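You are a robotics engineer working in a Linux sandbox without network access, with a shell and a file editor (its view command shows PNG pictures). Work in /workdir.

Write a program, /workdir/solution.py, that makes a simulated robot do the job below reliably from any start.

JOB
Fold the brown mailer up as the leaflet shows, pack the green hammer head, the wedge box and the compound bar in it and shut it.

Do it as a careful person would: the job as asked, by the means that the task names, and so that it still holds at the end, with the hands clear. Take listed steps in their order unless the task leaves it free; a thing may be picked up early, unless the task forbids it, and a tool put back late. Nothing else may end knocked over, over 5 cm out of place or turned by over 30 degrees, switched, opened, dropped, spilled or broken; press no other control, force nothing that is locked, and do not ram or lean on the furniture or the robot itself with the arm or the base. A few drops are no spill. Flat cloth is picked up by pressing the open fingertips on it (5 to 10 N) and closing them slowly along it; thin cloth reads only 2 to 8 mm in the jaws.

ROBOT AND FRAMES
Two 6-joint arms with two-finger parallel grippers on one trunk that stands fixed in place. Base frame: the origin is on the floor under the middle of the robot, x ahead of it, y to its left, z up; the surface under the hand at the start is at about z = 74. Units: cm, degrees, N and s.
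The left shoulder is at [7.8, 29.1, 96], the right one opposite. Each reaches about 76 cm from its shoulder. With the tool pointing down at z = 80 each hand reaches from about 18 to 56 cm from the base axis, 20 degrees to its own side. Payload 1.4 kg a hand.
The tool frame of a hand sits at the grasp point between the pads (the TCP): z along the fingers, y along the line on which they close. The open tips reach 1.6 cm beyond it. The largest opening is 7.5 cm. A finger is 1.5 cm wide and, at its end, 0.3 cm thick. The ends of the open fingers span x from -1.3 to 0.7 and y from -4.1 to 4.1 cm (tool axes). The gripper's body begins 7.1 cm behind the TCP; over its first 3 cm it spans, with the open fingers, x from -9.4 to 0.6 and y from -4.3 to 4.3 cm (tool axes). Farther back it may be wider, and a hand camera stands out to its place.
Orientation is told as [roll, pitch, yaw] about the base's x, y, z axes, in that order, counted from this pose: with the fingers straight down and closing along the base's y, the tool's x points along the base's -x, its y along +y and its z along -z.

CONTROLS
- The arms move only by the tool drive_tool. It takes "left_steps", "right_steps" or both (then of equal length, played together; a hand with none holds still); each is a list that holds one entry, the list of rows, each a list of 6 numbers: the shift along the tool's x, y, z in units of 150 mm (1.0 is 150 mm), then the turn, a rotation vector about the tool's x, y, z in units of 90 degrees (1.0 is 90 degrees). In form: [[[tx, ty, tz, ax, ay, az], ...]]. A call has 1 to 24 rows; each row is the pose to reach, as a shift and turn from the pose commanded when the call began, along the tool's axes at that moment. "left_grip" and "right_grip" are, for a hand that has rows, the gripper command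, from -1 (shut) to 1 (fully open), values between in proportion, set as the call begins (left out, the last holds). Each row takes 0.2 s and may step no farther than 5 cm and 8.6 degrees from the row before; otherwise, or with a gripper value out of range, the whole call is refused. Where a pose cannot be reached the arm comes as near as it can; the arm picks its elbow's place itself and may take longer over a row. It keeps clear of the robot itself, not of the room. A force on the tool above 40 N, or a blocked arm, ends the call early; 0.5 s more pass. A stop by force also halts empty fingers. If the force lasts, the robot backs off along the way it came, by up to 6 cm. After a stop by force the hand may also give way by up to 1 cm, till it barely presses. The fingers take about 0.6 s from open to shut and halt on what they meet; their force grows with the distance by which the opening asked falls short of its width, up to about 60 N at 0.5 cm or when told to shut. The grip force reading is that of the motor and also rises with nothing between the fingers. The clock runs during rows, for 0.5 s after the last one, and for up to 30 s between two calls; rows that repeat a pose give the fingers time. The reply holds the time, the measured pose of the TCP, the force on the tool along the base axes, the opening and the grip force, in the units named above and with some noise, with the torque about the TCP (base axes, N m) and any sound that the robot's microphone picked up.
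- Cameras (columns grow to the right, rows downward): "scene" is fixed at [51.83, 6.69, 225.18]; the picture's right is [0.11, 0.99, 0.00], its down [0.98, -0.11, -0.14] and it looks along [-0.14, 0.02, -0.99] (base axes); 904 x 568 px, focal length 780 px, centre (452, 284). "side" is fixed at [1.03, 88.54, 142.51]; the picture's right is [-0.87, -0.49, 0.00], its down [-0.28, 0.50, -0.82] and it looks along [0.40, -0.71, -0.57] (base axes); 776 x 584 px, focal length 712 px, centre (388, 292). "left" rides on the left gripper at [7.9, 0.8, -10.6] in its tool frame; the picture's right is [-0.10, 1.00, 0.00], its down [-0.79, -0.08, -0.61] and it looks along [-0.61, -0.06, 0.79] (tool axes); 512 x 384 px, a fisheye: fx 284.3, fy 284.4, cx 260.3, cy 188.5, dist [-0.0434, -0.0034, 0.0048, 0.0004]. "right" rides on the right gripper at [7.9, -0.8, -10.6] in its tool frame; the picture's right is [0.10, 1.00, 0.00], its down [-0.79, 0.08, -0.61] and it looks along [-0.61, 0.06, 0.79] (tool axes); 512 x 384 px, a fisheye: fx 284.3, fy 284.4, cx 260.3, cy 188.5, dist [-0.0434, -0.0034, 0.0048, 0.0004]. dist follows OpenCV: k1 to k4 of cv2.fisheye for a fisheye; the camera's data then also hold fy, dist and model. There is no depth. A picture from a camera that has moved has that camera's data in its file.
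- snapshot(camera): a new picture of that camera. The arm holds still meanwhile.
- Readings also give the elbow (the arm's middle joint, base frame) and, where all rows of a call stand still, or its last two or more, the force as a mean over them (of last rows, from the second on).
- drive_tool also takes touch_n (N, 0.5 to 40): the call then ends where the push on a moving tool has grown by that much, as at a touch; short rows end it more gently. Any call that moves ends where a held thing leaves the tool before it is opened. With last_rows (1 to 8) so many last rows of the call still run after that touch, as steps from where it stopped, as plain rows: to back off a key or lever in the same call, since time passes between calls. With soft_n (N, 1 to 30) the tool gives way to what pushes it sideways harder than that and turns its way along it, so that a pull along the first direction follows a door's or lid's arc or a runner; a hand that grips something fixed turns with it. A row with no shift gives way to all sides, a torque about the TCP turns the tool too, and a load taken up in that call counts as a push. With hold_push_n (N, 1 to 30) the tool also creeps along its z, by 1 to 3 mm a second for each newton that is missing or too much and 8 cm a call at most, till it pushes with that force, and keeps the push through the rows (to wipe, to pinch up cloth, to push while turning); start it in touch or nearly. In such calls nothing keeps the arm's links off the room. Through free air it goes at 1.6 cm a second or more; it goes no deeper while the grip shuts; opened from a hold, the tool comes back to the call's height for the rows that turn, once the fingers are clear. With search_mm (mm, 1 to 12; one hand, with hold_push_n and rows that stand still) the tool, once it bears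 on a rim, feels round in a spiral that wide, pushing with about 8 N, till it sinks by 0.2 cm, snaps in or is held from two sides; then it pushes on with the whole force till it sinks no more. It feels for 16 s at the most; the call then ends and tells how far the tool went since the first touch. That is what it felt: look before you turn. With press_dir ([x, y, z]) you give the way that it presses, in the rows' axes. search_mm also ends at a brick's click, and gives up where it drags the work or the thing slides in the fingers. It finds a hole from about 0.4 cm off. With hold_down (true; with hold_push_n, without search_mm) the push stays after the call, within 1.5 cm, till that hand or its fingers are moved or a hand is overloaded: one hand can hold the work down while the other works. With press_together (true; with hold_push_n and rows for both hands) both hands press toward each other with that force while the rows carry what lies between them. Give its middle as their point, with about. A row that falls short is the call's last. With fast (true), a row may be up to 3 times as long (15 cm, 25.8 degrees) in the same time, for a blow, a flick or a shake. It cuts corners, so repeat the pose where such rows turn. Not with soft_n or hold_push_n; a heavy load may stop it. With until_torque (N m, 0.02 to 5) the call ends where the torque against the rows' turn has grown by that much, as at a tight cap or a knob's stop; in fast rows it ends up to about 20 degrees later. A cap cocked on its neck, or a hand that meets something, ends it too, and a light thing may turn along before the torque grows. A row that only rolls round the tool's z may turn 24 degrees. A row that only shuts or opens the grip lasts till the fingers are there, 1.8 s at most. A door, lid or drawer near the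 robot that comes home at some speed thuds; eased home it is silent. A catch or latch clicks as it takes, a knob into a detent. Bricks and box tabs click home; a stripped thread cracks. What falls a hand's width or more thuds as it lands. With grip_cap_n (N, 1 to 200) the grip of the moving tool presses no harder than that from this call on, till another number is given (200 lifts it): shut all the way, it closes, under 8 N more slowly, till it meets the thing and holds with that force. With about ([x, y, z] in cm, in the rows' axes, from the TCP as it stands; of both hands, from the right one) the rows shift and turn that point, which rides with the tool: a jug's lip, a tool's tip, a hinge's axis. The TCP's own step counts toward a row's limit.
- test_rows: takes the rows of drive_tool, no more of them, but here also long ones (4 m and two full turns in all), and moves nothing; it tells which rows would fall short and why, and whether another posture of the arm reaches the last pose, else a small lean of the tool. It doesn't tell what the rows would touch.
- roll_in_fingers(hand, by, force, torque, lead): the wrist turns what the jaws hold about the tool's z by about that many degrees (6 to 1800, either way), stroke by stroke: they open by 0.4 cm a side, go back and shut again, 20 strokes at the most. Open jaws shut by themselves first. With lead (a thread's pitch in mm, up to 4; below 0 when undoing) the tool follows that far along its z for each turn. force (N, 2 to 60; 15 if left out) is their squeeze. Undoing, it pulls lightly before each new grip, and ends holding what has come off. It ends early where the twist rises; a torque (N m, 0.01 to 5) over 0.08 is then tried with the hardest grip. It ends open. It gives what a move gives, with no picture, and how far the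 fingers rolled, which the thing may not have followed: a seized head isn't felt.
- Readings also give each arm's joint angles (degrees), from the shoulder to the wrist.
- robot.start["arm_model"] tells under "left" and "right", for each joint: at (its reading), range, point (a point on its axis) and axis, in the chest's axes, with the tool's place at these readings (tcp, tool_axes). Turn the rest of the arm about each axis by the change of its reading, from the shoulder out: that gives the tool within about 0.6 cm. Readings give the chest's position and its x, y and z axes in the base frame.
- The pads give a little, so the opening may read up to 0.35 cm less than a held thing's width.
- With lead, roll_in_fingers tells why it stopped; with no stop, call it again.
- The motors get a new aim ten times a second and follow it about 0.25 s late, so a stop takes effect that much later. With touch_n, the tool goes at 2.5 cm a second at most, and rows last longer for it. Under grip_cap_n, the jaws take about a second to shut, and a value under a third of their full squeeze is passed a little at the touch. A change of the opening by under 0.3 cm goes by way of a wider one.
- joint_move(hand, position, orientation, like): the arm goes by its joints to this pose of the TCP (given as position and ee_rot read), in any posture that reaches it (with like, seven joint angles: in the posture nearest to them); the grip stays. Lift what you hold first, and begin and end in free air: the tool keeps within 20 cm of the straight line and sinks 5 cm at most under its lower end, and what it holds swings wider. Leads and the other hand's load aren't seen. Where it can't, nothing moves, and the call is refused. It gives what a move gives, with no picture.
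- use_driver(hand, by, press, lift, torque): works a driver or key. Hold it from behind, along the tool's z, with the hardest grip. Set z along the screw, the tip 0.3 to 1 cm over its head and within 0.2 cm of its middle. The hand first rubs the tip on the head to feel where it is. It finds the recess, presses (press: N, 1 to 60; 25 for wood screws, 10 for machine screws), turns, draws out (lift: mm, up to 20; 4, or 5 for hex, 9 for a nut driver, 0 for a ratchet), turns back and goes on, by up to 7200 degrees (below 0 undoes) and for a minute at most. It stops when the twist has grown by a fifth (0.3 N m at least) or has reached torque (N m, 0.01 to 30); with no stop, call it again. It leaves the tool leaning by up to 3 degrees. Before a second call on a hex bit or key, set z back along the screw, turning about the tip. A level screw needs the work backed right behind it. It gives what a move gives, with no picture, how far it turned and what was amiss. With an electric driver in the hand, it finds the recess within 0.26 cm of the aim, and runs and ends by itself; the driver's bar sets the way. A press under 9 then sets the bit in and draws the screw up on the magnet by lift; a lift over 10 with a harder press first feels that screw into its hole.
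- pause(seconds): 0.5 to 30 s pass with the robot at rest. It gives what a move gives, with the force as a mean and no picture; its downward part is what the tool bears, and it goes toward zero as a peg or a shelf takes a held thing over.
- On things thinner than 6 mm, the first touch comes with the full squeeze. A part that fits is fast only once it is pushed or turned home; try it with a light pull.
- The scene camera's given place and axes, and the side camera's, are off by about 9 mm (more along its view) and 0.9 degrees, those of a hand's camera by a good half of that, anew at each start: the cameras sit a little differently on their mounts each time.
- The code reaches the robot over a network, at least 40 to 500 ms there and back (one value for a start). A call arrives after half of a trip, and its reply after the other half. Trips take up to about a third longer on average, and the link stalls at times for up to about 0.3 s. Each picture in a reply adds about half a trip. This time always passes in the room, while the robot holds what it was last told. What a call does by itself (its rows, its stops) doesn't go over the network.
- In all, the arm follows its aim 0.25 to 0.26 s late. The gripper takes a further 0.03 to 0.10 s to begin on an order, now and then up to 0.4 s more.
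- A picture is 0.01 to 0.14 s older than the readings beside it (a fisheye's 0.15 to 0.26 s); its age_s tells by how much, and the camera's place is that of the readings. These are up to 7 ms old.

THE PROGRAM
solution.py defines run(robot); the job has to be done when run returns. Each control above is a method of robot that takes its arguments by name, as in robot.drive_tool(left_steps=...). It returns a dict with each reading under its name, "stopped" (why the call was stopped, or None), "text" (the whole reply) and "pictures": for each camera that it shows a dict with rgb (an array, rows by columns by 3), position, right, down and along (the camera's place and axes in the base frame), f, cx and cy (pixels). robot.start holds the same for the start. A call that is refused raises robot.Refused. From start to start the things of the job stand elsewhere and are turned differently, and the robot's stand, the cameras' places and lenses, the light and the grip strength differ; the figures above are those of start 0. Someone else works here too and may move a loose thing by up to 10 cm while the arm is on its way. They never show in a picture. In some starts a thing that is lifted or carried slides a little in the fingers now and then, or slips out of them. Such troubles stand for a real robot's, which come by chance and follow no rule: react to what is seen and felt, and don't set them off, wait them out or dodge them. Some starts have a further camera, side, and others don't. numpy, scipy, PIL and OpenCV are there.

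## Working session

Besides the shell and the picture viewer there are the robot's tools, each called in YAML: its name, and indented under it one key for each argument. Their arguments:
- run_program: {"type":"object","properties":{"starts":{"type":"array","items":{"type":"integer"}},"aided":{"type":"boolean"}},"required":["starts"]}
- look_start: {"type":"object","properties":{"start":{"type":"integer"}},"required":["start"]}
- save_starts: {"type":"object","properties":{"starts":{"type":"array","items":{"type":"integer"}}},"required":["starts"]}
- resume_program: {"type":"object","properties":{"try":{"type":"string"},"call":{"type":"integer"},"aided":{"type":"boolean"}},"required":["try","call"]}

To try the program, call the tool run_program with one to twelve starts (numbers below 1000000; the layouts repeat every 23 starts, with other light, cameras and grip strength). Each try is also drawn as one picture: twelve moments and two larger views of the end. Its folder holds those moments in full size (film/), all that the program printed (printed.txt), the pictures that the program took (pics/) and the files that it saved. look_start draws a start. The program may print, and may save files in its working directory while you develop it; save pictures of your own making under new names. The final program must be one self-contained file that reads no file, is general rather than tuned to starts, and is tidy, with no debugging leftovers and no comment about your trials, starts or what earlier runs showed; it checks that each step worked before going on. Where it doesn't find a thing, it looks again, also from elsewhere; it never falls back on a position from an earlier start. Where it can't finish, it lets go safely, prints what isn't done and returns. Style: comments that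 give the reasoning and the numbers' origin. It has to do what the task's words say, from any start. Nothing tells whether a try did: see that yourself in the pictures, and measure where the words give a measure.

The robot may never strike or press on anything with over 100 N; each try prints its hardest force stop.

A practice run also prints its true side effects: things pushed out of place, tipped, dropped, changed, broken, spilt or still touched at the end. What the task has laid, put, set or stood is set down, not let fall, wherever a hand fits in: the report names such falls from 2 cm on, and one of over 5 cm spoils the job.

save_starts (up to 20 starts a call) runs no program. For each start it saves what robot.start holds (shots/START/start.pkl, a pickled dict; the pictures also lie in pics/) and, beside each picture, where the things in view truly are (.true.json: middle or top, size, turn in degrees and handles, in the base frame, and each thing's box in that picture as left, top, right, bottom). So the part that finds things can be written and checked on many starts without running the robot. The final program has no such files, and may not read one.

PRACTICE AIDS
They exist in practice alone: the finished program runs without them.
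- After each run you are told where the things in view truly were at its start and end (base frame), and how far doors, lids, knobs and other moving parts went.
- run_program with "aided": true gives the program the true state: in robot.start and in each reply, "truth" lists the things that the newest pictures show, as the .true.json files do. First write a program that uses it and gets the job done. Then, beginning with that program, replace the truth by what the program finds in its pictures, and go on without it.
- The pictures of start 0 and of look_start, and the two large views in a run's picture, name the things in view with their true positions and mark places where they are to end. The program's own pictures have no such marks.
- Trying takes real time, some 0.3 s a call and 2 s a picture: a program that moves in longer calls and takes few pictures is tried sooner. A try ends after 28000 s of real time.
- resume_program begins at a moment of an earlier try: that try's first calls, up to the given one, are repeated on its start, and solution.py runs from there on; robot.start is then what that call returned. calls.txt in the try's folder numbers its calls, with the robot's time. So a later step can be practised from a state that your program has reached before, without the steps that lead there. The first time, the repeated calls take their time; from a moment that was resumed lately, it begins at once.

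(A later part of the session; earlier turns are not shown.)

run_program:
  starts: [1001,2002,3003,4004,5005,6006,7007,8008,9009,10010]

```text
start 1001: the program ran to its end; ended at 997 s after 667 calls; force stops 0; side effects: none; picture: runs/081_start1001/film.png
truly, at the start (base frame, cm): brown mailer middle [36.8, 13.2, 74.1], turned 79.0 degrees; green hammer head middle [41.1, 40.8, 75.1], turned -73.0 degrees; brown mailer inside top [36.4, 13.3, 74.3], turned 79.0 degrees; wedge box middle [52.0, -25.3, 74.9], turned 179.0 degrees; compound bar middle [39.1, -31.3, 74.9], turned 20.0 degrees; brown mailer left inner wall middle [32.7, -7.4, 74.1], turned to 0.0 degrees (shut 90.0, open 0.0); brown mailer left wall top middle [33.4, -3.9, 74.1], turned to 0.0 degrees (shut 90.0, open 0.0); brown mailer left outer wall middle [34.1, -0.2, 74.1], turned to 0.0 degrees (shut 90.0, open 0.0); brown mailer left front ear middle [43.5, -1.1, 74.1], turned to -0.0 degrees (shut 90.0, open 0.0); brown mailer left back ear middle [25.1, 2.5, 74.1], turned to 0.0 degrees (shut 90.0, open 0.0); brown mailer back wall middle [27.4, 15.0, 74.1], turned to -0.0 degrees (shut 90.0, open 0.0); brown mailer lid middle [18.3, 16.8, 74.1], turned to -0.0 degrees (shut 90.0, open 0.0); brown mailer right back ear middle [30.0, 27.5, 74.1], turned to 0.0 degrees (shut 90.0, open 0.0); brown mailer left lid wing middle [15.9, 5.4, 74.1], turned to 0.0 degrees (shut 90.0, open 0.0); brown mailer right outer wall middle [39.4, 26.7, 74.1], turned to 0.0 degrees (shut 90.0, open 0.0); brown mailer right lid wing middle [20.4, 28.3, 74.1], turned to 0.0 degrees (shut 90.0, open 0.0)
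truly, at the end (base frame, cm): brown mailer left wall top middle [38.7, 10.1, 80.9], turned to 81.4 degrees (shut 90.0, open 0.0); brown mailer right wall top middle [39.0, -9.9, 80.9], turned to 81.9 degrees (shut 90.0, open 0.0); brown mailer left front ear middle [35.1, 10.1, 77.5], turned to 89.5 degrees (shut 90.0, open 0.0); brown mailer left outer wall middle [38.7, 10.4, 77.5], turned to 89.6 degrees (shut 90.0, open 0.0); brown mailer right front ear middle [35.4, -10.0, 77.5], turned to 89.5 degrees (shut 90.0, open 0.0); brown mailer right outer wall middle [39.0, -10.3, 77.5], turned to 89.6 degrees (shut 90.0, open 0.0); brown mailer left inner wall middle [38.7, 9.7, 77.7], turned to 97.9 degrees (shut 90.0, open 0.0); brown mailer right inner wall middle [39.0, -9.5, 77.6], turned to 97.4 degrees (shut 90.0, open 0.0); brown mailer lid middle [38.9, 0.1, 80.6], turned to 91.1 degrees (shut 90.0, open 0.0); brown mailer front wall middle [32.5, 0.0, 77.5], turned to 86.5 degrees (shut 90.0, open 0.0); brown mailer tuck flap middle [33.0, 0.0, 77.4], turned to 88.5 degrees (shut 90.0, open 0.0); brown mailer back wall middle [44.9, 0.2, 77.5], turned to 91.1 degrees (shut 90.0, open 0.0); leaflet middle [74.9, 42.8, 87.3], turned -82.0 degrees
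truly, parts that move: brown mailer left inner wall turns from 90 (shut) to 0 (open) degrees: 0 at the start, 0 to 109.5 on the way, 97.9 at the end; brown mailer left wall top turns from 90 (shut) to 0 (open) degrees: 0 at the start, -0.1 to 95.1 on the way, 81.4 at the end; brown mailer left outer wall turns from 90 (shut) to 0 (open) degrees: 0 at the start, -0.1 to 90.4 on the way, 89.6 at the end; brown mailer left front ear turns from 90 (shut) to 0 (open) degrees: -0 at the start, -3.7 to 150.6 on the way, 89.5 at the end; brown mailer left back ear turns from 90 (shut) to 0 (open) degrees: 0 at the start, -9.6 to 144.3 on the way, 89.6 at the end; brown mailer back wall turns from 90 (shut) to 0 (open) degrees: -0 at the start, -0.1 to 141.3 on the way, 91.1 at the end; brown mailer lid turns from 90 (shut) to 0 (open) degrees: -0 at the start, -2.1 to 91.1 on the way, 91.1 at the end; brown mailer right back ear turns from 90 (shut) to 0 (open) degrees: 0 at the start, -9.6 to 142.8 on the way, 89.5 at the end
The mailer is folded, packed and shut.

start 2002: the program ran to its end; ended at 781 s after 682 calls; force stops 0; side effects: none; picture: runs/081_start2002/film.png
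truly, at the start (base frame, cm): brown mailer middle [46.7, -17.4, 74.1], turned -21.0 degrees; green hammer head middle [33.3, 12.6, 75.1], turned -33.0 degrees; brown mailer inside top [46.9, -17.0, 74.3], turned -21.0 degrees; wedge box middle [31.7, -34.7, 74.9], turned 81.0 degrees; compound bar middle [39.8, -48.7, 74.9], turned -13.0 degrees; brown mailer left inner wall middle [27.1, -10.0, 74.1], turned to 0.0 degrees (shut 90.0, open 0.0); brown mailer left wall top middle [30.4, -11.2, 74.1], turned to 0.0 degrees (shut 90.0, open 0.0); brown mailer left back ear middle [38.1, -4.1, 74.1], turned to 0.0 degrees (shut 90.0, open 0.0); brown mailer left outer wall middle [33.9, -12.5, 74.1], turned to 0.0 degrees (shut 90.0, open 0.0); brown mailer front wall middle [43.4, -26.2, 74.1], turned to 0.0 degrees (shut 90.0, open 0.0); brown mailer left lid wing middle [42.4, 4.5, 74.1], turned to 0.0 degrees (shut 90.0, open 0.0); brown mailer left front ear middle [31.5, -21.6, 74.1], turned to -0.0 degrees (shut 90.0, open 0.0); brown mailer right front ear middle [55.4, -30.6, 74.1], turned to -0.0 degrees (shut 90.0, open 0.0); brown mailer back wall middle [50.1, -8.4, 74.1], turned to -0.0 degrees (shut 90.0, open 0.0); brown mailer lid middle [53.4, 0.3, 74.1], turned to -0.0 degrees (shut 90.0, open 0.0); brown mailer right outer wall middle [59.5, -22.2, 74.1], turned to 0.0 degrees (shut 90.0, open 0.0)
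truly, at the end (base frame, cm): brown mailer middle [38.2, -0.3, 74.1], turned -89.0 degrees; green hammer head middle [38.9, 45.8, 75.1], turned 116.0 degrees; brown mailer inside top [38.6, -0.3, 74.3], turned -89.0 degrees; wedge box middle [52.0, -46.2, 74.9], turned 160.0 degrees; compound bar middle [39.8, -48.7, 74.9], turned -13.0 degrees; brown mailer right lid wing middle [45.5, -11.9, 86.9], turned to 1.2 degrees (shut 90.0, open 0.0); brown mailer left lid wing middle [45.2, 11.5, 86.9], turned to 1.1 degrees (shut 90.0, open 0.0); brown mailer right wall top middle [38.4, -10.3, 81.0], turned to 72.9 degrees (shut 90.0, open 0.0); brown mailer left wall top middle [38.0, 9.7, 80.9], turned to 79.6 degrees (shut 90.0, open 0.0); brown mailer right front ear middle [34.8, -10.4, 77.5], turned to 89.6 degrees (shut 90.0, open 0.0); brown mailer right outer wall middle [38.4, -10.6, 77.5], turned to 89.8 degrees (shut 90.0, open 0.0); brown mailer right inner wall middle [38.3, -9.9, 77.7], turned to 106.3 degrees (shut 90.0, open 0.0); brown mailer left outer wall middle [38.0, 10.0, 77.5], turned to 89.6 degrees (shut 90.0, open 0.0); brown mailer left inner wall middle [38.0, 9.3, 77.7], turned to 99.7 degrees (shut 90.0, open 0.0); brown mailer right back ear middle [42.0, -10.3, 77.6], turned to 89.6 degrees (shut 90.0, open 0.0); brown mailer left back ear middle [41.7, 9.8, 77.6], turned to 89.5 degrees (shut 90.0, open 0.0)
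truly, parts that move: brown mailer left inner wall turns from 90 (shut) to 0 (open) degrees: 0 at the start, 0 to 110.2 on the way, 99.7 at the end; brown mailer left wall top turns from 90 (shut) to 0 (open) degrees: 0 at the start, 0 to 91 on the way, 79.6 at the end; brown mailer left back ear turns from 90 (shut) to 0 (open) degrees: 0 at the start, -9.2 to 143.8 on the way, 89.5 at the end; brown mailer left outer wall turns from 90 (shut) to 0 (open) degrees: 0 at the start, -0.1 to 90.4 on the way, 89.6 at the end; brown mailer front wall turns from 90 (shut) to 0 (open) degrees: 0 at the start, 0 to 139.4 on the way, 87 at the end; brown mailer left lid wing turns from 90 (shut) to 0 (open) degrees: 0 at the start, 0 to 1.5 on the way, 1.1 at the end; brown mailer left front ear turns from 90 (shut) to 0 (open) degrees: -0 at the start, -3.8 to 151 on the way, 89.5 at the end; brown mailer right front ear turns from 90 (shut) to 0 (open) degrees: -0 at the start, -3.8 to 150.5 on the way, 89.6 at the end
Not done: the step 'lock the second side' and all that follows it (five tries did not do it).

start 3003: the program ran to its end; ended at 774 s after 687 calls; force stops 1, the hardest at 40 N; side effects: none; picture: runs/081_start3003/film.png
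truly, at the start (base frame, cm): brown mailer middle [38.8, -6.9, 74.1], turned -86.0 degrees; green hammer head middle [44.2, 27.2, 75.1], turned -168.0 degrees; brown mailer inside top [39.2, -6.9, 74.3], turned -86.0 degrees; wedge box middle [50.4, -40.8, 74.9], turned 160.0 degrees; compound bar middle [60.4, -31.4, 74.9], turned -178.0 degrees; brown mailer left front ear middle [28.6, 5.2, 74.1], turned to -0.0 degrees (shut 90.0, open 0.0); brown mailer front wall middle [29.3, -7.5, 74.1], turned to 0.0 degrees (shut 90.0, open 0.0); brown mailer left outer wall middle [37.9, 6.7, 74.1], turned to 0.0 degrees (shut 90.0, open 0.0); brown mailer left wall top middle [37.7, 10.4, 74.1], turned to 0.0 degrees (shut 90.0, open 0.0); brown mailer left inner wall middle [37.5, 14.0, 74.1], turned to 0.0 degrees (shut 90.0, open 0.0); brown mailer left back ear middle [47.3, 6.4, 74.1], turned to 0.0 degrees (shut 90.0, open 0.0); brown mailer right front ear middle [30.2, -20.3, 74.1], turned to -0.0 degrees (shut 90.0, open 0.0); brown mailer back wall middle [48.3, -6.4, 74.1], turned to -0.0 degrees (shut 90.0, open 0.0); brown mailer right outer wall middle [39.6, -20.6, 74.1], turned to 0.0 degrees (shut 90.0, open 0.0); brown mailer right wall top middle [39.9, -24.3, 74.1], turned to 0.0 degrees (shut 90.0, open 0.0); brown mailer left lid wing middle [56.9, 5.9, 74.1], turned to 0.0 degrees (shut 90.0, open 0.0)
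truly, at the end (base frame, cm): brown mailer middle [36.8, -1.1, 74.1], turned -92.0 degrees; green hammer head middle [36.4, 3.8, 75.4], turned -92.0 degrees; brown mailer inside top [37.2, -1.1, 74.3], turned -92.0 degrees; brown mailer right wall top middle [36.5, -11.1, 80.9], turned to 79.2 degrees (shut 90.0, open 0.0); brown mailer left wall top middle [37.2, 8.9, 80.9], turned to 81.0 degrees (shut 90.0, open 0.0); brown mailer right outer wall middle [36.5, -11.4, 77.5], turned to 89.7 degrees (shut 90.0, open 0.0); brown mailer right front ear middle [32.9, -10.9, 77.5], turned to 89.5 degrees (shut 90.0, open 0.0); brown mailer right inner wall middle [36.5, -10.7, 77.7], turned to 100.1 degrees (shut 90.0, open 0.0); brown mailer right back ear middle [39.8, -11.2, 77.3], turned to 89.6 degrees (shut 90.0, open 0.0); brown mailer left front ear middle [33.6, 9.1, 77.5], turned to 89.5 degrees (shut 90.0, open 0.0); brown mailer left outer wall middle [37.2, 9.3, 77.5], turned to 89.7 degrees (shut 90.0, open 0.0); brown mailer left inner wall middle [37.2, 8.6, 77.7], turned to 98.3 degrees (shut 90.0, open 0.0); brown mailer left lid wing middle [37.2, 7.9, 78.1], turned to 96.0 degrees (shut 90.0, open 0.0); brown mailer left back ear middle [40.5, 8.8, 77.3], turned to 89.6 degrees (shut 90.0, open 0.0); brown mailer lid middle [36.9, -1.1, 80.6], turned to 91.1 degrees (shut 90.0, open 0.0); brown mailer front wall middle [30.5, -0.8, 77.5], turned to 86.8 degrees (shut 90.0, open 0.0)
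truly, parts that move: brown mailer left front ear turns from 90 (shut) to 0 (open) degrees: -0 at the start, -4 to 151.8 on the way, 89.5 at the end; brown mailer front wall turns from 90 (shut) to 0 (open) degrees: 0 at the start, 0 to 139.5 on the way, 86.8 at the end; brown mailer left outer wall turns from 90 (shut) to 0 (open) degrees: 0 at the start, -0.1 to 90.5 on the way, 89.7 at the end; brown mailer left wall top turns from 90 (shut) to 0 (open) degrees: 0 at the start, -0.1 to 94.8 on the way, 81 at the end; brown mailer left inner wall turns from 90 (shut) to 0 (open) degrees: 0 at the start, 0 to 105.9 on the way, 98.3 at the end; brown mailer left back ear turns from 90 (shut) to 0 (open) degrees: 0 at the start, -9.4 to 143.9 on the way, 89.6 at the end; brown mailer right front ear turns from 90 (shut) to 0 (open) degrees: -0 at the start, -4 to 149.2 on the way, 89.5 at the end; brown mailer back wall turns from 90 (shut) to 0 (open) degrees: -0 at the start, -0.3 to 141.1 on the way, 91.1 at the end
Trouble with the step 'clear the green hammer head away': the fingers closed to 0.0 cm on the green hammer head.
The mailer is folded, packed and shut.

start 4004: the program ran to its end; ended at 769 s after 714 calls; force stops 3, the hardest at 45 N; side effects: none; picture: runs/081_start4004/film.png
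truly, at the start (base frame, cm): brown mailer middle [44.7, 27.4, 74.1], turned 124.0 degrees; green hammer head middle [39.2, 56.4, 75.1], turned 12.0 degrees; brown mailer inside top [44.3, 27.2, 74.3], turned 124.0 degrees; wedge box middle [36.9, -20.6, 74.9], turned -179.0 degrees; compound bar middle [56.5, -10.0, 74.9], turned 89.0 degrees; brown mailer right back ear middle [29.8, 32.8, 74.1], turned to 0.0 degrees (shut 90.0, open 0.0); brown mailer right lid wing middle [22.4, 26.6, 74.1], turned to 0.0 degrees (shut 90.0, open 0.0); brown mailer right outer wall middle [37.0, 38.8, 74.1], turned to 0.0 degrees (shut 90.0, open 0.0); brown mailer right wall top middle [35.0, 41.8, 74.1], turned to 0.0 degrees (shut 90.0, open 0.0); brown mailer back wall middle [36.7, 22.1, 74.1], turned to -0.0 degrees (shut 90.0, open 0.0); brown mailer right inner wall middle [33.0, 44.8, 74.1], turned to 0.0 degrees (shut 90.0, open 0.0); brown mailer left lid wing middle [35.5, 7.1, 74.1], turned to 0.0 degrees (shut 90.0, open 0.0); brown mailer lid middle [29.0, 16.9, 74.1], turned to -0.0 degrees (shut 90.0, open 0.0); brown mailer tuck flap middle [21.5, 11.9, 74.1], turned to -0.0 degrees (shut 90.0, open 0.0); brown mailer right front ear middle [45.3, 43.2, 74.1], turned to -0.0 degrees (shut 90.0, open 0.0); brown mailer left back ear middle [44.0, 11.6, 74.1], turned to 0.0 degrees (shut 90.0, open 0.0)
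truly, at the end (base frame, cm): brown mailer middle [37.4, 6.7, 74.1], turned -83.0 degrees; green hammer head middle [39.2, 56.4, 75.1], turned 12.0 degrees; brown mailer inside top [37.8, 6.7, 74.3], turned -83.0 degrees; wedge box middle [40.5, -44.5, 74.9], turned 157.0 degrees; compound bar middle [30.9, -44.7, 74.9], turned -71.0 degrees; brown mailer left lid wing middle [43.5, 19.2, 86.8], turned to 1.0 degrees (shut 90.0, open 0.0); brown mailer left wall top middle [36.2, 16.6, 81.0], turned to 73.3 degrees (shut 90.0, open 0.0); brown mailer left outer wall middle [36.2, 16.9, 77.5], turned to 89.8 degrees (shut 90.0, open 0.0); brown mailer left inner wall middle [36.3, 16.2, 77.7], turned to 105.9 degrees (shut 90.0, open 0.0); brown mailer left back ear middle [40.0, 17.1, 77.7], turned to 89.5 degrees (shut 90.0, open 0.0); brown mailer tuck flap middle [45.8, 7.7, 95.7], turned to 0.5 degrees (shut 90.0, open 0.0); brown mailer lid middle [44.9, 7.5, 86.8], turned to 0.6 degrees (shut 90.0, open 0.0); brown mailer right wall top middle [39.1, -7.8, 79.7], turned to 38.0 degrees (shut 90.0, open 0.0); brown mailer right inner wall middle [38.7, -4.7, 81.1], turned to 72.0 degrees (shut 90.0, open 0.0); brown mailer right lid wing middle [46.2, -4.1, 86.8], turned to 1.1 degrees (shut 90.0, open 0.0); brown mailer front wall middle [31.1, 5.9, 77.5], turned to 87.7 degrees (shut 90.0, open 0.0)
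truly, parts that move: brown mailer right back ear turns from 90 (shut) to 0 (open) degrees: 0 at the start, -7.4 to 144 on the way, 81.7 at the end; brown mailer right lid wing turns from 90 (shut) to 0 (open) degrees: 0 at the start, 0 to 3 on the way, 1.1 at the end; brown mailer right outer wall turns from 90 (shut) to 0 (open) degrees: 0 at the start, 0 to 90.4 on the way, 51.1 at the end; brown mailer right wall top turns from 90 (shut) to 0 (open) degrees: 0 at the start, -0.1 to 70.9 on the way, 38 at the end; brown mailer back wall turns from 90 (shut) to 0 (open) degrees: -0 at the start, -0.4 to 140.3 on the way, 83.3 at the end; brown mailer right inner wall turns from 90 (shut) to 0 (open) degrees: 0 at the start, 0 to 122.5 on the way, 72 at the end; brown mailer left lid wing turns from 90 (shut) to 0 (open) degrees: 0 at the start, 0 to 1.4 on the way, 1 at the end; brown mailer lid turns from 90 (shut) to 0 (open) degrees: -0 at the start, -0.2 to 8.9 on the way, 0.6 at the end
Trouble with the step 'lock the first side': stopped in row 5 (right hand): the force on the tool passed its limit at 45 N (the readings are from after the stop); the commanded pose is now the measured one.
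Not done: the step 'lock the first side' and all that follows it (five tries did not do it).

start 5005: the program ran to its end; ended at 745 s after 651 calls; force stops 0; side effects: none; picture: runs/081_start5005/film.png
truly, at the start (base frame, cm): brown mailer middle [32.9, 4.4, 74.1], turned -115.0 degrees; green hammer head middle [46.6, 39.5, 75.1], turned 157.0 degrees; brown mailer inside top [33.2, 4.2, 74.3], turned -115.0 degrees; wedge box middle [31.4, -31.2, 74.9], turned -168.0 degrees; compound bar middle [42.0, -30.1, 74.9], turned 36.0 degrees; brown mailer right back ear middle [36.0, -11.1, 74.1], turned to 0.0 degrees (shut 90.0, open 0.0); brown mailer right wall top middle [25.5, -11.4, 74.1], turned to 0.0 degrees (shut 90.0, open 0.0); brown mailer right outer wall middle [27.1, -8.0, 74.1], turned to 0.0 degrees (shut 90.0, open 0.0); brown mailer right inner wall middle [24.0, -14.6, 74.1], turned to 0.0 degrees (shut 90.0, open 0.0); brown mailer left front ear middle [29.8, 19.9, 74.1], turned to -0.0 degrees (shut 90.0, open 0.0); brown mailer front wall middle [24.3, 8.4, 74.1], turned to 0.0 degrees (shut 90.0, open 0.0); brown mailer left outer wall middle [38.7, 16.8, 74.1], turned to 0.0 degrees (shut 90.0, open 0.0); brown mailer right lid wing middle [45.1, -14.2, 74.1], turned to 0.0 degrees (shut 90.0, open 0.0); brown mailer right front ear middle [19.0, -3.2, 74.1], turned to -0.0 degrees (shut 90.0, open 0.0); brown mailer left wall top middle [40.2, 20.2, 74.1], turned to 0.0 degrees (shut 90.0, open 0.0); brown mailer back wall middle [41.5, 0.4, 74.1], turned to -0.0 degrees (shut 90.0, open 0.0)
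truly, at the end (base frame, cm): brown mailer left wall top middle [37.7, 10.5, 80.9], turned to 80.5 degrees (shut 90.0, open 0.0); brown mailer right wall top middle [38.1, -9.5, 80.9], turned to 81.3 degrees (shut 90.0, open 0.0); brown mailer left outer wall middle [37.7, 10.9, 77.5], turned to 89.7 degrees (shut 90.0, open 0.0); brown mailer left inner wall middle [37.7, 10.2, 77.7], turned to 98.8 degrees (shut 90.0, open 0.0); brown mailer left lid wing middle [37.8, 9.7, 78.1], turned to 89.9 degrees (shut 90.0, open 0.0); brown mailer right outer wall middle [38.1, -9.8, 77.5], turned to 89.6 degrees (shut 90.0, open 0.0); brown mailer right inner wall middle [38.1, -9.1, 77.7], turned to 98.0 degrees (shut 90.0, open 0.0); brown mailer lid middle [38.0, 0.5, 80.6], turned to 91.1 degrees (shut 90.0, open 0.0); brown mailer front wall middle [31.6, 0.4, 77.5], turned to 87.0 degrees (shut 90.0, open 0.0); brown mailer tuck flap middle [32.0, 0.4, 77.4], turned to 88.5 degrees (shut 90.0, open 0.0); brown mailer back wall middle [44.0, 0.7, 77.5], turned to 91.1 degrees (shut 90.0, open 0.0); leaflet middle [73.4, 39.6, 87.3], turned -81.0 degrees
truly, parts that move: brown mailer right back ear turns from 90 (shut) to 0 (open) degrees: 0 at the start, -8.5 to 144.6 on the way, 89.6 at the end; brown mailer right wall top turns from 90 (shut) to 0 (open) degrees: 0 at the start, -0.1 to 96.6 on the way, 81.3 at the end; brown mailer right outer wall turns from 90 (shut) to 0 (open) degrees: 0 at the start, 0 to 90.4 on the way, 89.6 at the end; brown mailer right inner wall turns from 90 (shut) to 0 (open) degrees: 0 at the start, 0 to 105.9 on the way, 98 at the end; brown mailer left front ear turns from 90 (shut) to 0 (open) degrees: -0 at the start, -3.9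 to 150.8 on the way, 89.5 at the end; brown mailer front wall turns from 90 (shut) to 0 (open) degrees: 0 at the start, 0 to 139.7 on the way, 87 at the end; brown mailer left outer wall turns from 90 (shut) to 0 (open) degrees: 0 at the start, -0.1 to 90.4 on the way, 89.7 at the end; brown mailer right lid wing turns from 90 (shut) to 0 (open) degrees: 0 at the start, 0 to 172 on the way, 91.1 at the end
The mailer is folded, packed and shut.

start 6006: the program ran to its end; ended at 837 s after 646 calls; force stops 0; side effects: none; picture: runs/081_start6006/film.png
truly, at the start (base frame, cm): brown mailer middle [33.0, 6.6, 74.1], turned -100.0 degrees; green hammer head middle [24.3, 43.4, 75.1], turned -19.0 degrees; brown mailer inside top [33.4, 6.5, 74.3], turned -100.0 degrees; wedge box middle [27.6, -23.9, 74.9], turned 25.0 degrees; compound bar middle [45.8, -16.4, 74.9], turned 21.0 degrees; brown mailer right outer wall middle [30.5, -6.9, 74.1], turned to 0.0 degrees (shut 90.0, open 0.0); brown mailer right wall top middle [29.8, -10.5, 74.1], turned to 0.0 degrees (shut 90.0, open 0.0); brown mailer right inner wall middle [29.2, -14.1, 74.1], turned to 0.0 degrees (shut 90.0, open 0.0); brown mailer right back ear middle [39.9, -7.6, 74.1], turned to 0.0 degrees (shut 90.0, open 0.0); brown mailer right front ear middle [21.5, -4.3, 74.1], turned to -0.0 degrees (shut 90.0, open 0.0); brown mailer left wall top middle [36.1, 23.7, 74.1], turned to 0.0 degrees (shut 90.0, open 0.0); brown mailer left outer wall middle [35.5, 20.1, 74.1], turned to 0.0 degrees (shut 90.0, open 0.0); brown mailer left inner wall middle [36.8, 27.3, 74.1], turned to 0.0 degrees (shut 90.0, open 0.0); brown mailer left front ear middle [26.1, 20.8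, 74.1], turned to -0.0 degrees (shut 90.0, open 0.0); brown mailer back wall middle [42.3, 4.9, 74.1], turned to -0.0 degrees (shut 90.0, open 0.0); brown mailer right lid wing middle [49.5, -8.3, 74.1], turned to 0.0 degrees (shut 90.0, open 0.0)
truly, at the end (base frame, cm): brown mailer middle [38.7, 1.0, 74.1], turned -89.0 degrees; brown mailer left wall top middle [38.5, 11.1, 80.9], turned to 80.3 degrees (shut 90.0, open 0.0); brown mailer right wall top middle [39.0, -9.0, 80.9], turned to 81.4 degrees (shut 90.0, open 0.0); brown mailer left front ear middle [34.9, 11.0, 77.5], turned to 89.5 degrees (shut 90.0, open 0.0); brown mailer left outer wall middle [38.5, 11.4, 77.5], turned to 89.7 degrees (shut 90.0, open 0.0); brown mailer left inner wall middle [38.5, 10.7, 77.7], turned to 99.0 degrees (shut 90.0, open 0.0); brown mailer left lid wing middle [38.6, 10.2, 78.1], turned to 90.4 degrees (shut 90.0, open 0.0); brown mailer right front ear middle [35.4, -9.1, 77.5], turned to 89.5 degrees (shut 90.0, open 0.0); brown mailer right outer wall middle [39.0, -9.3, 77.5], turned to 89.6 degrees (shut 90.0, open 0.0); brown mailer right inner wall middle [39.0, -8.6, 77.7], turned to 97.9 degrees (shut 90.0, open 0.0); brown mailer lid middle [38.8, 1.1, 80.6], turned to 91.5 degrees (shut 90.0, open 0.0); brown mailer front wall middle [32.4, 0.9, 77.5], turned to 86.8 degrees (shut 90.0, open 0.0); brown mailer tuck flap middle [32.9, 0.9, 77.4], turned to 88.1 degrees (shut 90.0, open 0.0); brown mailer back wall middle [44.8, 1.2, 77.5], turned to 90.8 degrees (shut 90.0, open 0.0)
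truly, parts that move: brown mailer right outer wall turns from 90 (shut) to 0 (open) degrees: 0 at the start, -0.1 to 90.4 on the way, 89.6 at the end; brown mailer right wall top turns from 90 (shut) to 0 (open) degrees: 0 at the start, -0.1 to 97.9 on the way, 81.4 at the end; brown mailer right inner wall turns from 90 (shut) to 0 (open) degrees: 0 at the start, 0 to 110.9 on the way, 97.9 at the end; brown mailer right back ear turns from 90 (shut) to 0 (open) degrees: 0 at the start, -11 to 143.8 on the way, 89.5 at the end; brown mailer right front ear turns from 90 (shut) to 0 (open) degrees: -0 at the start, -4 to 146.9 on the way, 89.5 at the end; brown mailer left wall top turns from 90 (shut) to 0 (open) degrees: 0 at the start, -0.2 to 93.2 on the way, 80.3 at the end; brown mailer left outer wall turns from 90 (shut) to 0 (open) degrees: 0 at the start, -0.1 to 90.4 on the way, 89.7 at the end; brown mailer left inner wall turns from 90 (shut) to 0 (open) degrees: 0 at the start, 0 to 108.8 on the way, 99 at the end
The mailer is folded, packed and shut.

start 7007: the program ran to its end; ended at 971 s after 701 calls; force stops 0; side effects: none; picture: runs/081_start7007/film.png
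truly, at the start (base frame, cm): brown mailer middle [30.0, 9.9, 74.1], turned -63.0 degrees; green hammer head middle [22.6, 37.2, 75.1], turned 107.0 degrees; brown mailer inside top [30.4, 10.1, 74.3], turned -63.0 degrees; wedge box middle [47.5, -20.8, 74.9], turned 154.0 degrees; compound bar middle [34.4, -19.1, 74.9], turned -40.0 degrees; brown mailer right wall top middle [37.9, -5.6, 74.1], turned to 0.0 degrees (shut 90.0, open 0.0); brown mailer right front ear middle [27.4, -5.7, 74.1], turned to -0.0 degrees (shut 90.0, open 0.0); brown mailer right outer wall middle [36.2, -2.3, 74.1], turned to 0.0 degrees (shut 90.0, open 0.0); brown mailer right inner wall middle [39.5, -8.9, 74.1], turned to 0.0 degrees (shut 90.0, open 0.0); brown mailer right back ear middle [44.1, 2.7, 74.1], turned to 0.0 degrees (shut 90.0, open 0.0); brown mailer front wall middle [21.6, 5.6, 74.1], turned to 0.0 degrees (shut 90.0, open 0.0); brown mailer left outer wall middle [23.8, 22.1, 74.1], turned to 0.0 degrees (shut 90.0, open 0.0); brown mailer left wall top middle [22.2, 25.4, 74.1], turned to 0.0 degrees (shut 90.0, open 0.0); brown mailer left back ear middle [32.6, 25.5, 74.1], turned to 0.0 degrees (shut 90.0, open 0.0); brown mailer back wall middle [38.5, 14.2, 74.1], turned to -0.0 degrees (shut 90.0, open 0.0); brown mailer left front ear middle [15.9, 17.0, 74.1], turned to -0.0 degrees (shut 90.0, open 0.0)
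truly, at the end (base frame, cm): brown mailer left wall top middle [37.3, 11.1, 80.9], turned to 80.4 degrees (shut 90.0, open 0.0); brown mailer right wall top middle [38.1, -8.9, 80.9], turned to 80.5 degrees (shut 90.0, open 0.0); brown mailer left outer wall middle [37.3, 11.4, 77.5], turned to 89.7 degrees (shut 90.0, open 0.0); brown mailer left front ear middle [33.7, 11.0, 77.5], turned to 89.5 degrees (shut 90.0, open 0.0); brown mailer right front ear middle [34.5, -9.0, 77.5], turned to 89.5 degrees (shut 90.0, open 0.0); brown mailer left inner wall middle [37.3, 10.7, 77.7], turned to 98.9 degrees (shut 90.0, open 0.0); brown mailer right outer wall middle [38.1, -9.2, 77.5], turned to 89.7 degrees (shut 90.0, open 0.0); brown mailer right inner wall middle [38.1, -8.5, 77.7], turned to 98.8 degrees (shut 90.0, open 0.0); brown mailer lid middle [37.7, 1.1, 80.6], turned to 91.1 degrees (shut 90.0, open 0.0); brown mailer front wall middle [31.3, 0.8, 77.5], turned to 86.4 degrees (shut 90.0, open 0.0); brown mailer tuck flap middle [31.8, 0.9, 77.4], turned to 88.5 degrees (shut 90.0, open 0.0); brown mailer back wall middle [43.8, 1.3, 77.5], turned to 91.1 degrees (shut 90.0, open 0.0); leaflet middle [68.3, 48.4, 87.3], turned -88.0 degrees
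truly, parts that move: brown mailer right wall top turns from 90 (shut) to 0 (open) degrees: 0 at the start, -0.1 to 90.9 on the way, 80.5 at the end; brown mailer right front ear turns from 90 (shut) to 0 (open) degrees: -0 at the start, -3.9 to 151.3 on the way, 89.5 at the end; brown mailer right outer wall turns from 90 (shut) to 0 (open) degrees: 0 at the start, -0.1 to 90.4 on the way, 89.7 at the end; brown mailer right inner wall turns from 90 (shut) to 0 (open) degrees: 0 at the start, 0 to 106.4 on the way, 98.8 at the end; brown mailer right back ear turns from 90 (shut) to 0 (open) degrees: 0 at the start, -11.6 to 142.2 on the way, 89.5 at the end; brown mailer front wall turns from 90 (shut) to 0 (open) degrees: 0 at the start, -0.1 to 139.7 on the way, 86.4 at the end; brown mailer left outer wall turns from 90 (shut) to 0 (open) degrees: 0 at the start, -0.1 to 90.4 on the way, 89.7 at the end; brown mailer left wall top turns from 90 (shut) to 0 (open) degrees: 0 at the start, -0.1 to 92.4 on the way, 80.4 at the end
Trouble with the step 'pack the green hammer head': stopped in row 8 (left hand): the held thing left the tool; the commanded pose is now the measured one.
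Trouble with the step 'pack the wedge box': the fingers closed to 0.01 cm on the wedge box.
The mailer is folded, packed and shut.

start 8008: the program ran to its end; ended at 918 s after 651 calls; force stops 0; side effects: none; picture: runs/081_start8008/film.png
truly, at the start (base frame, cm): brown mailer middle [25.6, -7.2, 74.1], turned -104.0 degrees; green hammer head middle [42.4, 20.8, 75.1], turned -36.0 degrees; brown mailer inside top [26.0, -7.3, 74.3], turned -104.0 degrees; wedge box middle [30.0, -42.2, 74.9], turned 130.0 degrees; compound bar middle [48.1, -35.9, 74.9], turned -30.0 degrees; brown mailer left outer wall middle [29.0, 6.0, 74.1], turned to 0.0 degrees (shut 90.0, open 0.0); brown mailer left wall top middle [29.9, 9.6, 74.1], turned to 0.0 degrees (shut 90.0, open 0.0); brown mailer left front ear middle [19.7, 7.4, 74.1], turned to -0.0 degrees (shut 90.0, open 0.0); brown mailer left back ear middle [37.8, 2.8, 74.1], turned to 0.0 degrees (shut 90.0, open 0.0); brown mailer left inner wall middle [30.8, 13.1, 74.1], turned to 0.0 degrees (shut 90.0, open 0.0); brown mailer front wall middle [16.4, -4.9, 74.1], turned to 0.0 degrees (shut 90.0, open 0.0); brown mailer back wall middle [34.8, -9.6, 74.1], turned to -0.0 degrees (shut 90.0, open 0.0); brown mailer right inner wall middle [20.4, -27.6, 74.1], turned to 0.0 degrees (shut 90.0, open 0.0); brown mailer right back ear middle [31.6, -21.9, 74.1], turned to 0.0 degrees (shut 90.0, open 0.0); brown mailer left lid wing middle [46.8, -0.5, 74.1], turned to 0.0 degrees (shut 90.0, open 0.0); brown mailer right wall top middle [21.3, -24.1, 74.1], turned to 0.0 degrees (shut 90.0, open 0.0)
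truly, at the end (base frame, cm): brown mailer middle [39.2, 0.4, 74.1], turned -89.0 degrees; green hammer head middle [38.5, 5.4, 75.4], turned -90.0 degrees; brown mailer inside top [39.6, 0.4, 74.3], turned -89.0 degrees; wedge box middle [39.3, 0.8, 75.2], turned -178.0 degrees; compound bar middle [39.6, -4.2, 75.2], turned 2.0 degrees; brown mailer left wall top middle [39.1, 10.4, 80.9], turned to 80.2 degrees (shut 90.0, open 0.0); brown mailer right wall top middle [39.4, -9.6, 80.9], turned to 78.5 degrees (shut 90.0, open 0.0); brown mailer left front ear middle [35.5, 10.3, 77.5], turned to 89.5 degrees (shut 90.0, open 0.0); brown mailer left outer wall middle [39.1, 10.7, 77.5], turned to 89.7 degrees (shut 90.0, open 0.0); brown mailer left inner wall middle [39.1, 10.0, 77.7], turned to 99.1 degrees (shut 90.0, open 0.0); brown mailer right front ear middle [35.8, -9.7, 77.5], turned to 89.5 degrees (shut 90.0, open 0.0); brown mailer right outer wall middle [39.4, -10.0, 77.5], turned to 89.7 degrees (shut 90.0, open 0.0); brown mailer right inner wall middle [39.4, -9.3, 77.7], turned to 100.8 degrees (shut 90.0, open 0.0); brown mailer right lid wing middle [39.4, -8.5, 78.1], turned to 98.1 degrees (shut 90.0, open 0.0); brown mailer lid middle [39.3, 0.4, 80.6], turned to 91.1 degrees (shut 90.0, open 0.0); brown mailer front wall middle [32.9, 0.3, 77.5], turned to 86.7 degrees (shut 90.0, open 0.0)
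truly, parts that move: brown mailer left outer wall turns from 90 (shut) to 0 (open) degrees: 0 at the start, -0.2 to 90.4 on the way, 89.7 at the end; brown mailer left wall top turns from 90 (shut) to 0 (open) degrees: 0 at the start, -0.1 to 91.3 on the way, 80.2 at the end; brown mailer left front ear turns from 90 (shut) to 0 (open) degrees: -0 at the start, -3.7 to 150.7 on the way, 89.5 at the end; brown mailer left back ear turns from 90 (shut) to 0 (open) degrees: 0 at the start, -10.2 to 142.7 on the way, 89.6 at the end; brown mailer left inner wall turns from 90 (shut) to 0 (open) degrees: 0 at the start, 0 to 107.9 on the way, 99.1 at the end; brown mailer front wall turns from 90 (shut) to 0 (open) degrees: 0 at the start, 0 to 139.1 on the way, 86.7 at the end; brown mailer back wall turns from 90 (shut) to 0 (open) degrees: -0 at the start, -0.1 to 141.6 on the way, 91.1 at the end; brown mailer right inner wall turns from 90 (shut) to 0 (open) degrees: 0 at the start, 0 to 106.9 on the way, 100.8 at the end
Trouble with the step 'pack the green hammer head': stopped in row 10 (left hand): the held thing left the tool; the commanded pose is now the measured one.
The mailer is folded, packed and shut.

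start 9009: the program ran to its end; ended at 966 s after 666 calls; force stops 1, the hardest at 40 N; side effects: none; picture: runs/081_start9009/film.png
truly, at the start (base frame, cm): brown mailer middle [36.6, -7.8, 74.1], turned -101.0 degrees; green hammer head middle [31.5, 29.5, 75.1], turned 26.0 degrees; brown mailer inside top [37.0, -7.9, 74.3], turned -101.0 degrees; wedge box middle [47.1, -33.7, 74.9], turned 126.0 degrees; compound bar middle [34.7, -41.2, 74.9], turned -51.0 degrees; brown mailer left front ear middle [29.8, 6.5, 74.1], turned to -0.0 degrees (shut 90.0, open 0.0); brown mailer front wall middle [27.3, -6.0, 74.1], turned to 0.0 degrees (shut 90.0, open 0.0); brown mailer left outer wall middle [39.2, 5.6, 74.1], turned to 0.0 degrees (shut 90.0, open 0.0); brown mailer left wall top middle [39.9, 9.2, 74.1], turned to 0.0 degrees (shut 90.0, open 0.0); brown mailer right wall top middle [33.4, -24.9, 74.1], turned to 0.0 degrees (shut 90.0, open 0.0); brown mailer right outer wall middle [34.0, -21.3, 74.1], turned to 0.0 degrees (shut 90.0, open 0.0); brown mailer right inner wall middle [32.7, -28.5, 74.1], turned to 0.0 degrees (shut 90.0, open 0.0); brown mailer right front ear middle [25.0, -18.6, 74.1], turned to -0.0 degrees (shut 90.0, open 0.0); brown mailer left inner wall middle [40.6, 12.8, 74.1], turned to 0.0 degrees (shut 90.0, open 0.0); brown mailer right back ear middle [43.4, -22.1, 74.1], turned to 0.0 degrees (shut 90.0, open 0.0); brown mailer left back ear middle [48.2, 2.9, 74.1], turned to 0.0 degrees (shut 90.0, open 0.0)
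truly, at the end (base frame, cm): brown mailer left wall top middle [39.3, 10.7, 80.9], turned to 80.5 degrees (shut 90.0, open 0.0); brown mailer right wall top middle [38.8, -9.3, 80.9], turned to 81.3 degrees (shut 90.0, open 0.0); brown mailer left front ear middle [35.7, 10.8, 77.5], turned to 89.5 degrees (shut 90.0, open 0.0); brown mailer left outer wall middle [39.3, 11.0, 77.5], turned to 89.7 degrees (shut 90.0, open 0.0); brown mailer left inner wall middle [39.3, 10.3, 77.7], turned to 98.8 degrees (shut 90.0, open 0.0); brown mailer right outer wall middle [38.8, -9.7, 77.5], turned to 89.6 degrees (shut 90.0, open 0.0); brown mailer right front ear middle [35.2, -9.3, 77.5], turned to 89.5 degrees (shut 90.0, open 0.0); brown mailer right inner wall middle [38.8, -9.0, 77.7], turned to 98.0 degrees (shut 90.0, open 0.0); brown mailer lid middle [39.1, 0.7, 80.6], turned to 91.1 degrees (shut 90.0, open 0.0); brown mailer front wall middle [32.7, 0.8, 77.5], turned to 86.7 degrees (shut 90.0, open 0.0); brown mailer tuck flap middle [33.2, 0.8, 77.4], turned to 88.5 degrees (shut 90.0, open 0.0); brown mailer back wall middle [45.1, 0.5, 77.5], turned to 91.1 degrees (shut 90.0, open 0.0); leaflet middle [70.5, 32.4, 87.3], turned -102.0 degrees
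truly, parts that move: brown mailer left front ear turns from 90 (shut) to 0 (open) degrees: -0 at the start, -3.7 to 150.9 on the way, 89.5 at the end; brown mailer front wall turns from 90 (shut) to 0 (open) degrees: 0 at the start, 0 to 139.4 on the way, 86.7 at the end; brown mailer left outer wall turns from 90 (shut) to 0 (open) degrees: 0 at the start, -0.1 to 90.4 on the way, 89.7 at the end; brown mailer left wall top turns from 90 (shut) to 0 (open) degrees: 0 at the start, -0.2 to 93.5 on the way, 80.5 at the end; brown mailer right wall top turns from 90 (shut) to 0 (open) degrees: 0 at the start, -0.1 to 97.5 on the way, 81.3 at the end; brown mailer right outer wall turns from 90 (shut) to 0 (open) degrees: 0 at the start, 0 to 90.4 on the way, 89.6 at the end; brown mailer right inner wall turns from 90 (shut) to 0 (open) degrees: 0 at the start, 0 to 110 on the way, 98 at the end; brown mailer right front ear turns from 90 (shut) to 0 (open) degrees: -0 at the start, -3.7 to 148.6 on the way, 89.5 at the end
The mailer is folded, packed and shut.

start 10010: the program ran to its end; ended at 705 s after 664 calls; force stops 0; side effects: none; picture: runs/081_start10010/film.png
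truly, at the start (base frame, cm): brown mailer middle [45.3, 14.6, 74.1], turned -117.0 degrees; green hammer head middle [33.3, 42.4, 75.1], turned 31.0 degrees; brown mailer inside top [45.7, 14.4, 74.3], turned -117.0 degrees; wedge box middle [43.5, -29.6, 74.9], turned 119.0 degrees; compound bar middle [45.0, -20.7, 74.9], turned -12.0 degrees; brown mailer right inner wall middle [35.8, -4.2, 74.1], turned to 0.0 degrees (shut 90.0, open 0.0); brown mailer front wall middle [36.9, 18.9, 74.1], turned to 0.0 degrees (shut 90.0, open 0.0); brown mailer right wall top middle [37.5, -0.9, 74.1], turned to 0.0 degrees (shut 90.0, open 0.0); brown mailer left front ear middle [42.7, 30.2, 74.1], turned to -0.0 degrees (shut 90.0, open 0.0); brown mailer right outer wall middle [39.1, 2.4, 74.1], turned to 0.0 degrees (shut 90.0, open 0.0); brown mailer right front ear middle [31.2, 7.5, 74.1], turned to -0.0 degrees (shut 90.0, open 0.0); brown mailer left outer wall middle [51.5, 26.8, 74.1], turned to 0.0 degrees (shut 90.0, open 0.0); brown mailer right back ear middle [47.9, -1.0, 74.1], turned to 0.0 degrees (shut 90.0, open 0.0); brown mailer left wall top middle [53.2, 30.1, 74.1], turned to 0.0 degrees (shut 90.0, open 0.0); brown mailer left inner wall middle [54.8, 33.3, 74.1], turned to 0.0 degrees (shut 90.0, open 0.0); brown mailer back wall middle [53.8, 10.3, 74.1], turned to -0.0 degrees (shut 90.0, open 0.0)
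truly, at the end (base frame, cm): brown mailer left wall top middle [37.9, 9.7, 80.9], turned to 80.7 degrees (shut 90.0, open 0.0); brown mailer right wall top middle [38.2, -10.3, 80.9], turned to 80.9 degrees (shut 90.0, open 0.0); brown mailer left front ear middle [34.3, 9.6, 77.5], turned to 89.5 degrees (shut 90.0, open 0.0); brown mailer left outer wall middle [37.9, 10.0, 77.5], turned to 89.7 degrees (shut 90.0, open 0.0); brown mailer right front ear middle [34.6, -10.4, 77.5], turned to 89.5 degrees (shut 90.0, open 0.0); brown mailer right outer wall middle [38.2, -10.7, 77.5], turned to 89.7 degrees (shut 90.0, open 0.0); brown mailer left inner wall middle [37.9, 9.3, 77.7], turned to 98.6 degrees (shut 90.0, open 0.0); brown mailer right inner wall middle [38.2, -9.9, 77.7], turned to 98.4 degrees (shut 90.0, open 0.0); brown mailer right lid wing middle [38.3, -9.5, 78.1], turned to 89.7 degrees (shut 90.0, open 0.0); brown mailer lid middle [38.1, -0.3, 80.6], turned to 91.1 degrees (shut 90.0, open 0.0); brown mailer front wall middle [31.7, -0.4, 77.5], turned to 86.2 degrees (shut 90.0, open 0.0); brown mailer tuck flap middle [32.2, -0.4, 77.4], turned to 88.5 degrees (shut 90.0, open 0.0); brown mailer back wall middle [44.1, -0.2, 77.5], turned to 91.1 degrees (shut 90.0, open 0.0)
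truly, parts that move: brown mailer right inner wall turns from 90 (shut) to 0 (open) degrees: 0 at the start, 0 to 110.3 on the way, 98.4 at the end; brown mailer front wall turns from 90 (shut) to 0 (open) degrees: 0 at the start, 0 to 139.4 on the way, 86.2 at the end; brown mailer right wall top turns from 90 (shut) to 0 (open) degrees: 0 at the start, -0.2 to 95.2 on the way, 80.9 at the end; brown mailer left front ear turns from 90 (shut) to 0 (open) degrees: -0 at the start, -3.9 to 148.5 on the way, 89.5 at the end; brown mailer right outer wall turns from 90 (shut) to 0 (open) degrees: 0 at the start, -0.1 to 90.4 on the way, 89.7 at the end; brown mailer right front ear turns from 90 (shut) to 0 (open) degrees: -0 at the start, -3.9 to 152.3 on the way, 89.5 at the end; brown mailer left outer wall turns from 90 (shut) to 0 (open) degrees: 0 at the start, -0.1 to 90.4 on the way, 89.7 at the end; brown mailer right back ear turns from 90 (shut) to 0 (open) degrees: 0 at the start, -11.1 to 143 on the way, 89.5 at the end
Trouble with the step 'pack the green hammer head': the fingers closed to 0.05 cm on the green hammer head.
The mailer is folded, packed and shut.
```

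```bash
cd /workdir && ls && ls runs | tail -20 && wc -l new/*.py && cat runs/081_start2002/printed.txt | head -50 && ls runs/081_start2002 runs/081_start2002/pics | head -100
```

```text
cal1.pkl
cal1.py
cal2.py
cal3.py
cal4.pkl
cal4.py
dev2.py
doc.py
dry.py
dry2.py
e4.py
ed.py
ev.py
fake.py
fin.py
final1.py
fit.py
ft.py
kin2.py
lg.py
load.py
mk.py
mk0.py
mont.py
mp.py
new
new_050
new_052
new_055
new_071
new_074
new_081
new_final1
old
pics
plan.py
q1.py
q10.py
q11.py
q2.py
q3.py
q4.py
q5.py
q6.py
q7.py
q8.py
q9.py
runs
rv.py
selfmodel.pkl
shots
show.py
sm.py
solution.py
src
start0
t.py
t2.py
t3.py
t4.py
tools.py
tr.py
twin.py
v
vw.py
wrap.py
074_start2
074_start22
074_start4
074_start5
075_start12
076_start4
077_start4
078_start22
079_start22
080_start22
081_start1001
081_start10010
081_start2002
081_start3003
081_start4004
081_start5005
081_start6006
081_start7007
081_start8008
081_start9009
   165 new/a_kin.py
    58 new/b_body.py
   205 new/c_arm.py
   100 new/d_card.py
   225 new/e_view.py
   231 new/f_eyes.py
   293 new/g_layout.py
   810 new/h_fold.py
    13 new/z_run.py
  2100 total
Not done: the step 'lock the second side' and all that follows it (five tries did not do it).
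runs/081_start2002:
calls.txt
film
film.png
pics
printed.txt
solution.py

runs/081_start2002/pics:
000_left.json
000_left.png
000_right.json
000_right.png
000_scene.json
000_scene.png
000_side.json
000_side.png
003_scene.json
003_scene.png
004_side.json
004_side.png
005_left.json
005_left.png
006_right.json
006_right.png
008_left.json
008_left.png
010_left.json
010_left.png
013_left.json
013_left.png
015_left.json
015_left.png
017_left.json
017_left.png
020_left.json
020_left.png
022_left.json
022_left.png
024_left.json
024_left.png
026_left.json
026_left.png
029_left.json
029_left.png
032_right.json
032_right.png
034_right.json
034_right.png
037_right.json
037_right.png
039_right.json
039_right.png
041_right.json
041_right.png
044_right.json
044_right.png
046_right.json
046_right.png
048_right.json
048_right.png
050_right.json
050_right.png
053_right.json
053_right.png
055_right.json
055_right.png
057_scene.json
057_scene.png
058_side.json
058_side.png
062_left.json
062_left.png
074_scene.json
074_scene.png
075_side.json
075_side.png
076_left.json
076_left.png
077_right.json
077_right.png
080_right.json
080_right.png
092_scene.json
092_scene.png
093_side.json
093_side.png
094_left.json
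094_left.png
095_right.json
095_right.png
105_scene.json
105_scene.png
106_side.json
106_side.png
107_left.json
107_left.png
108_right.json
108_right.png
118_scene.json
```

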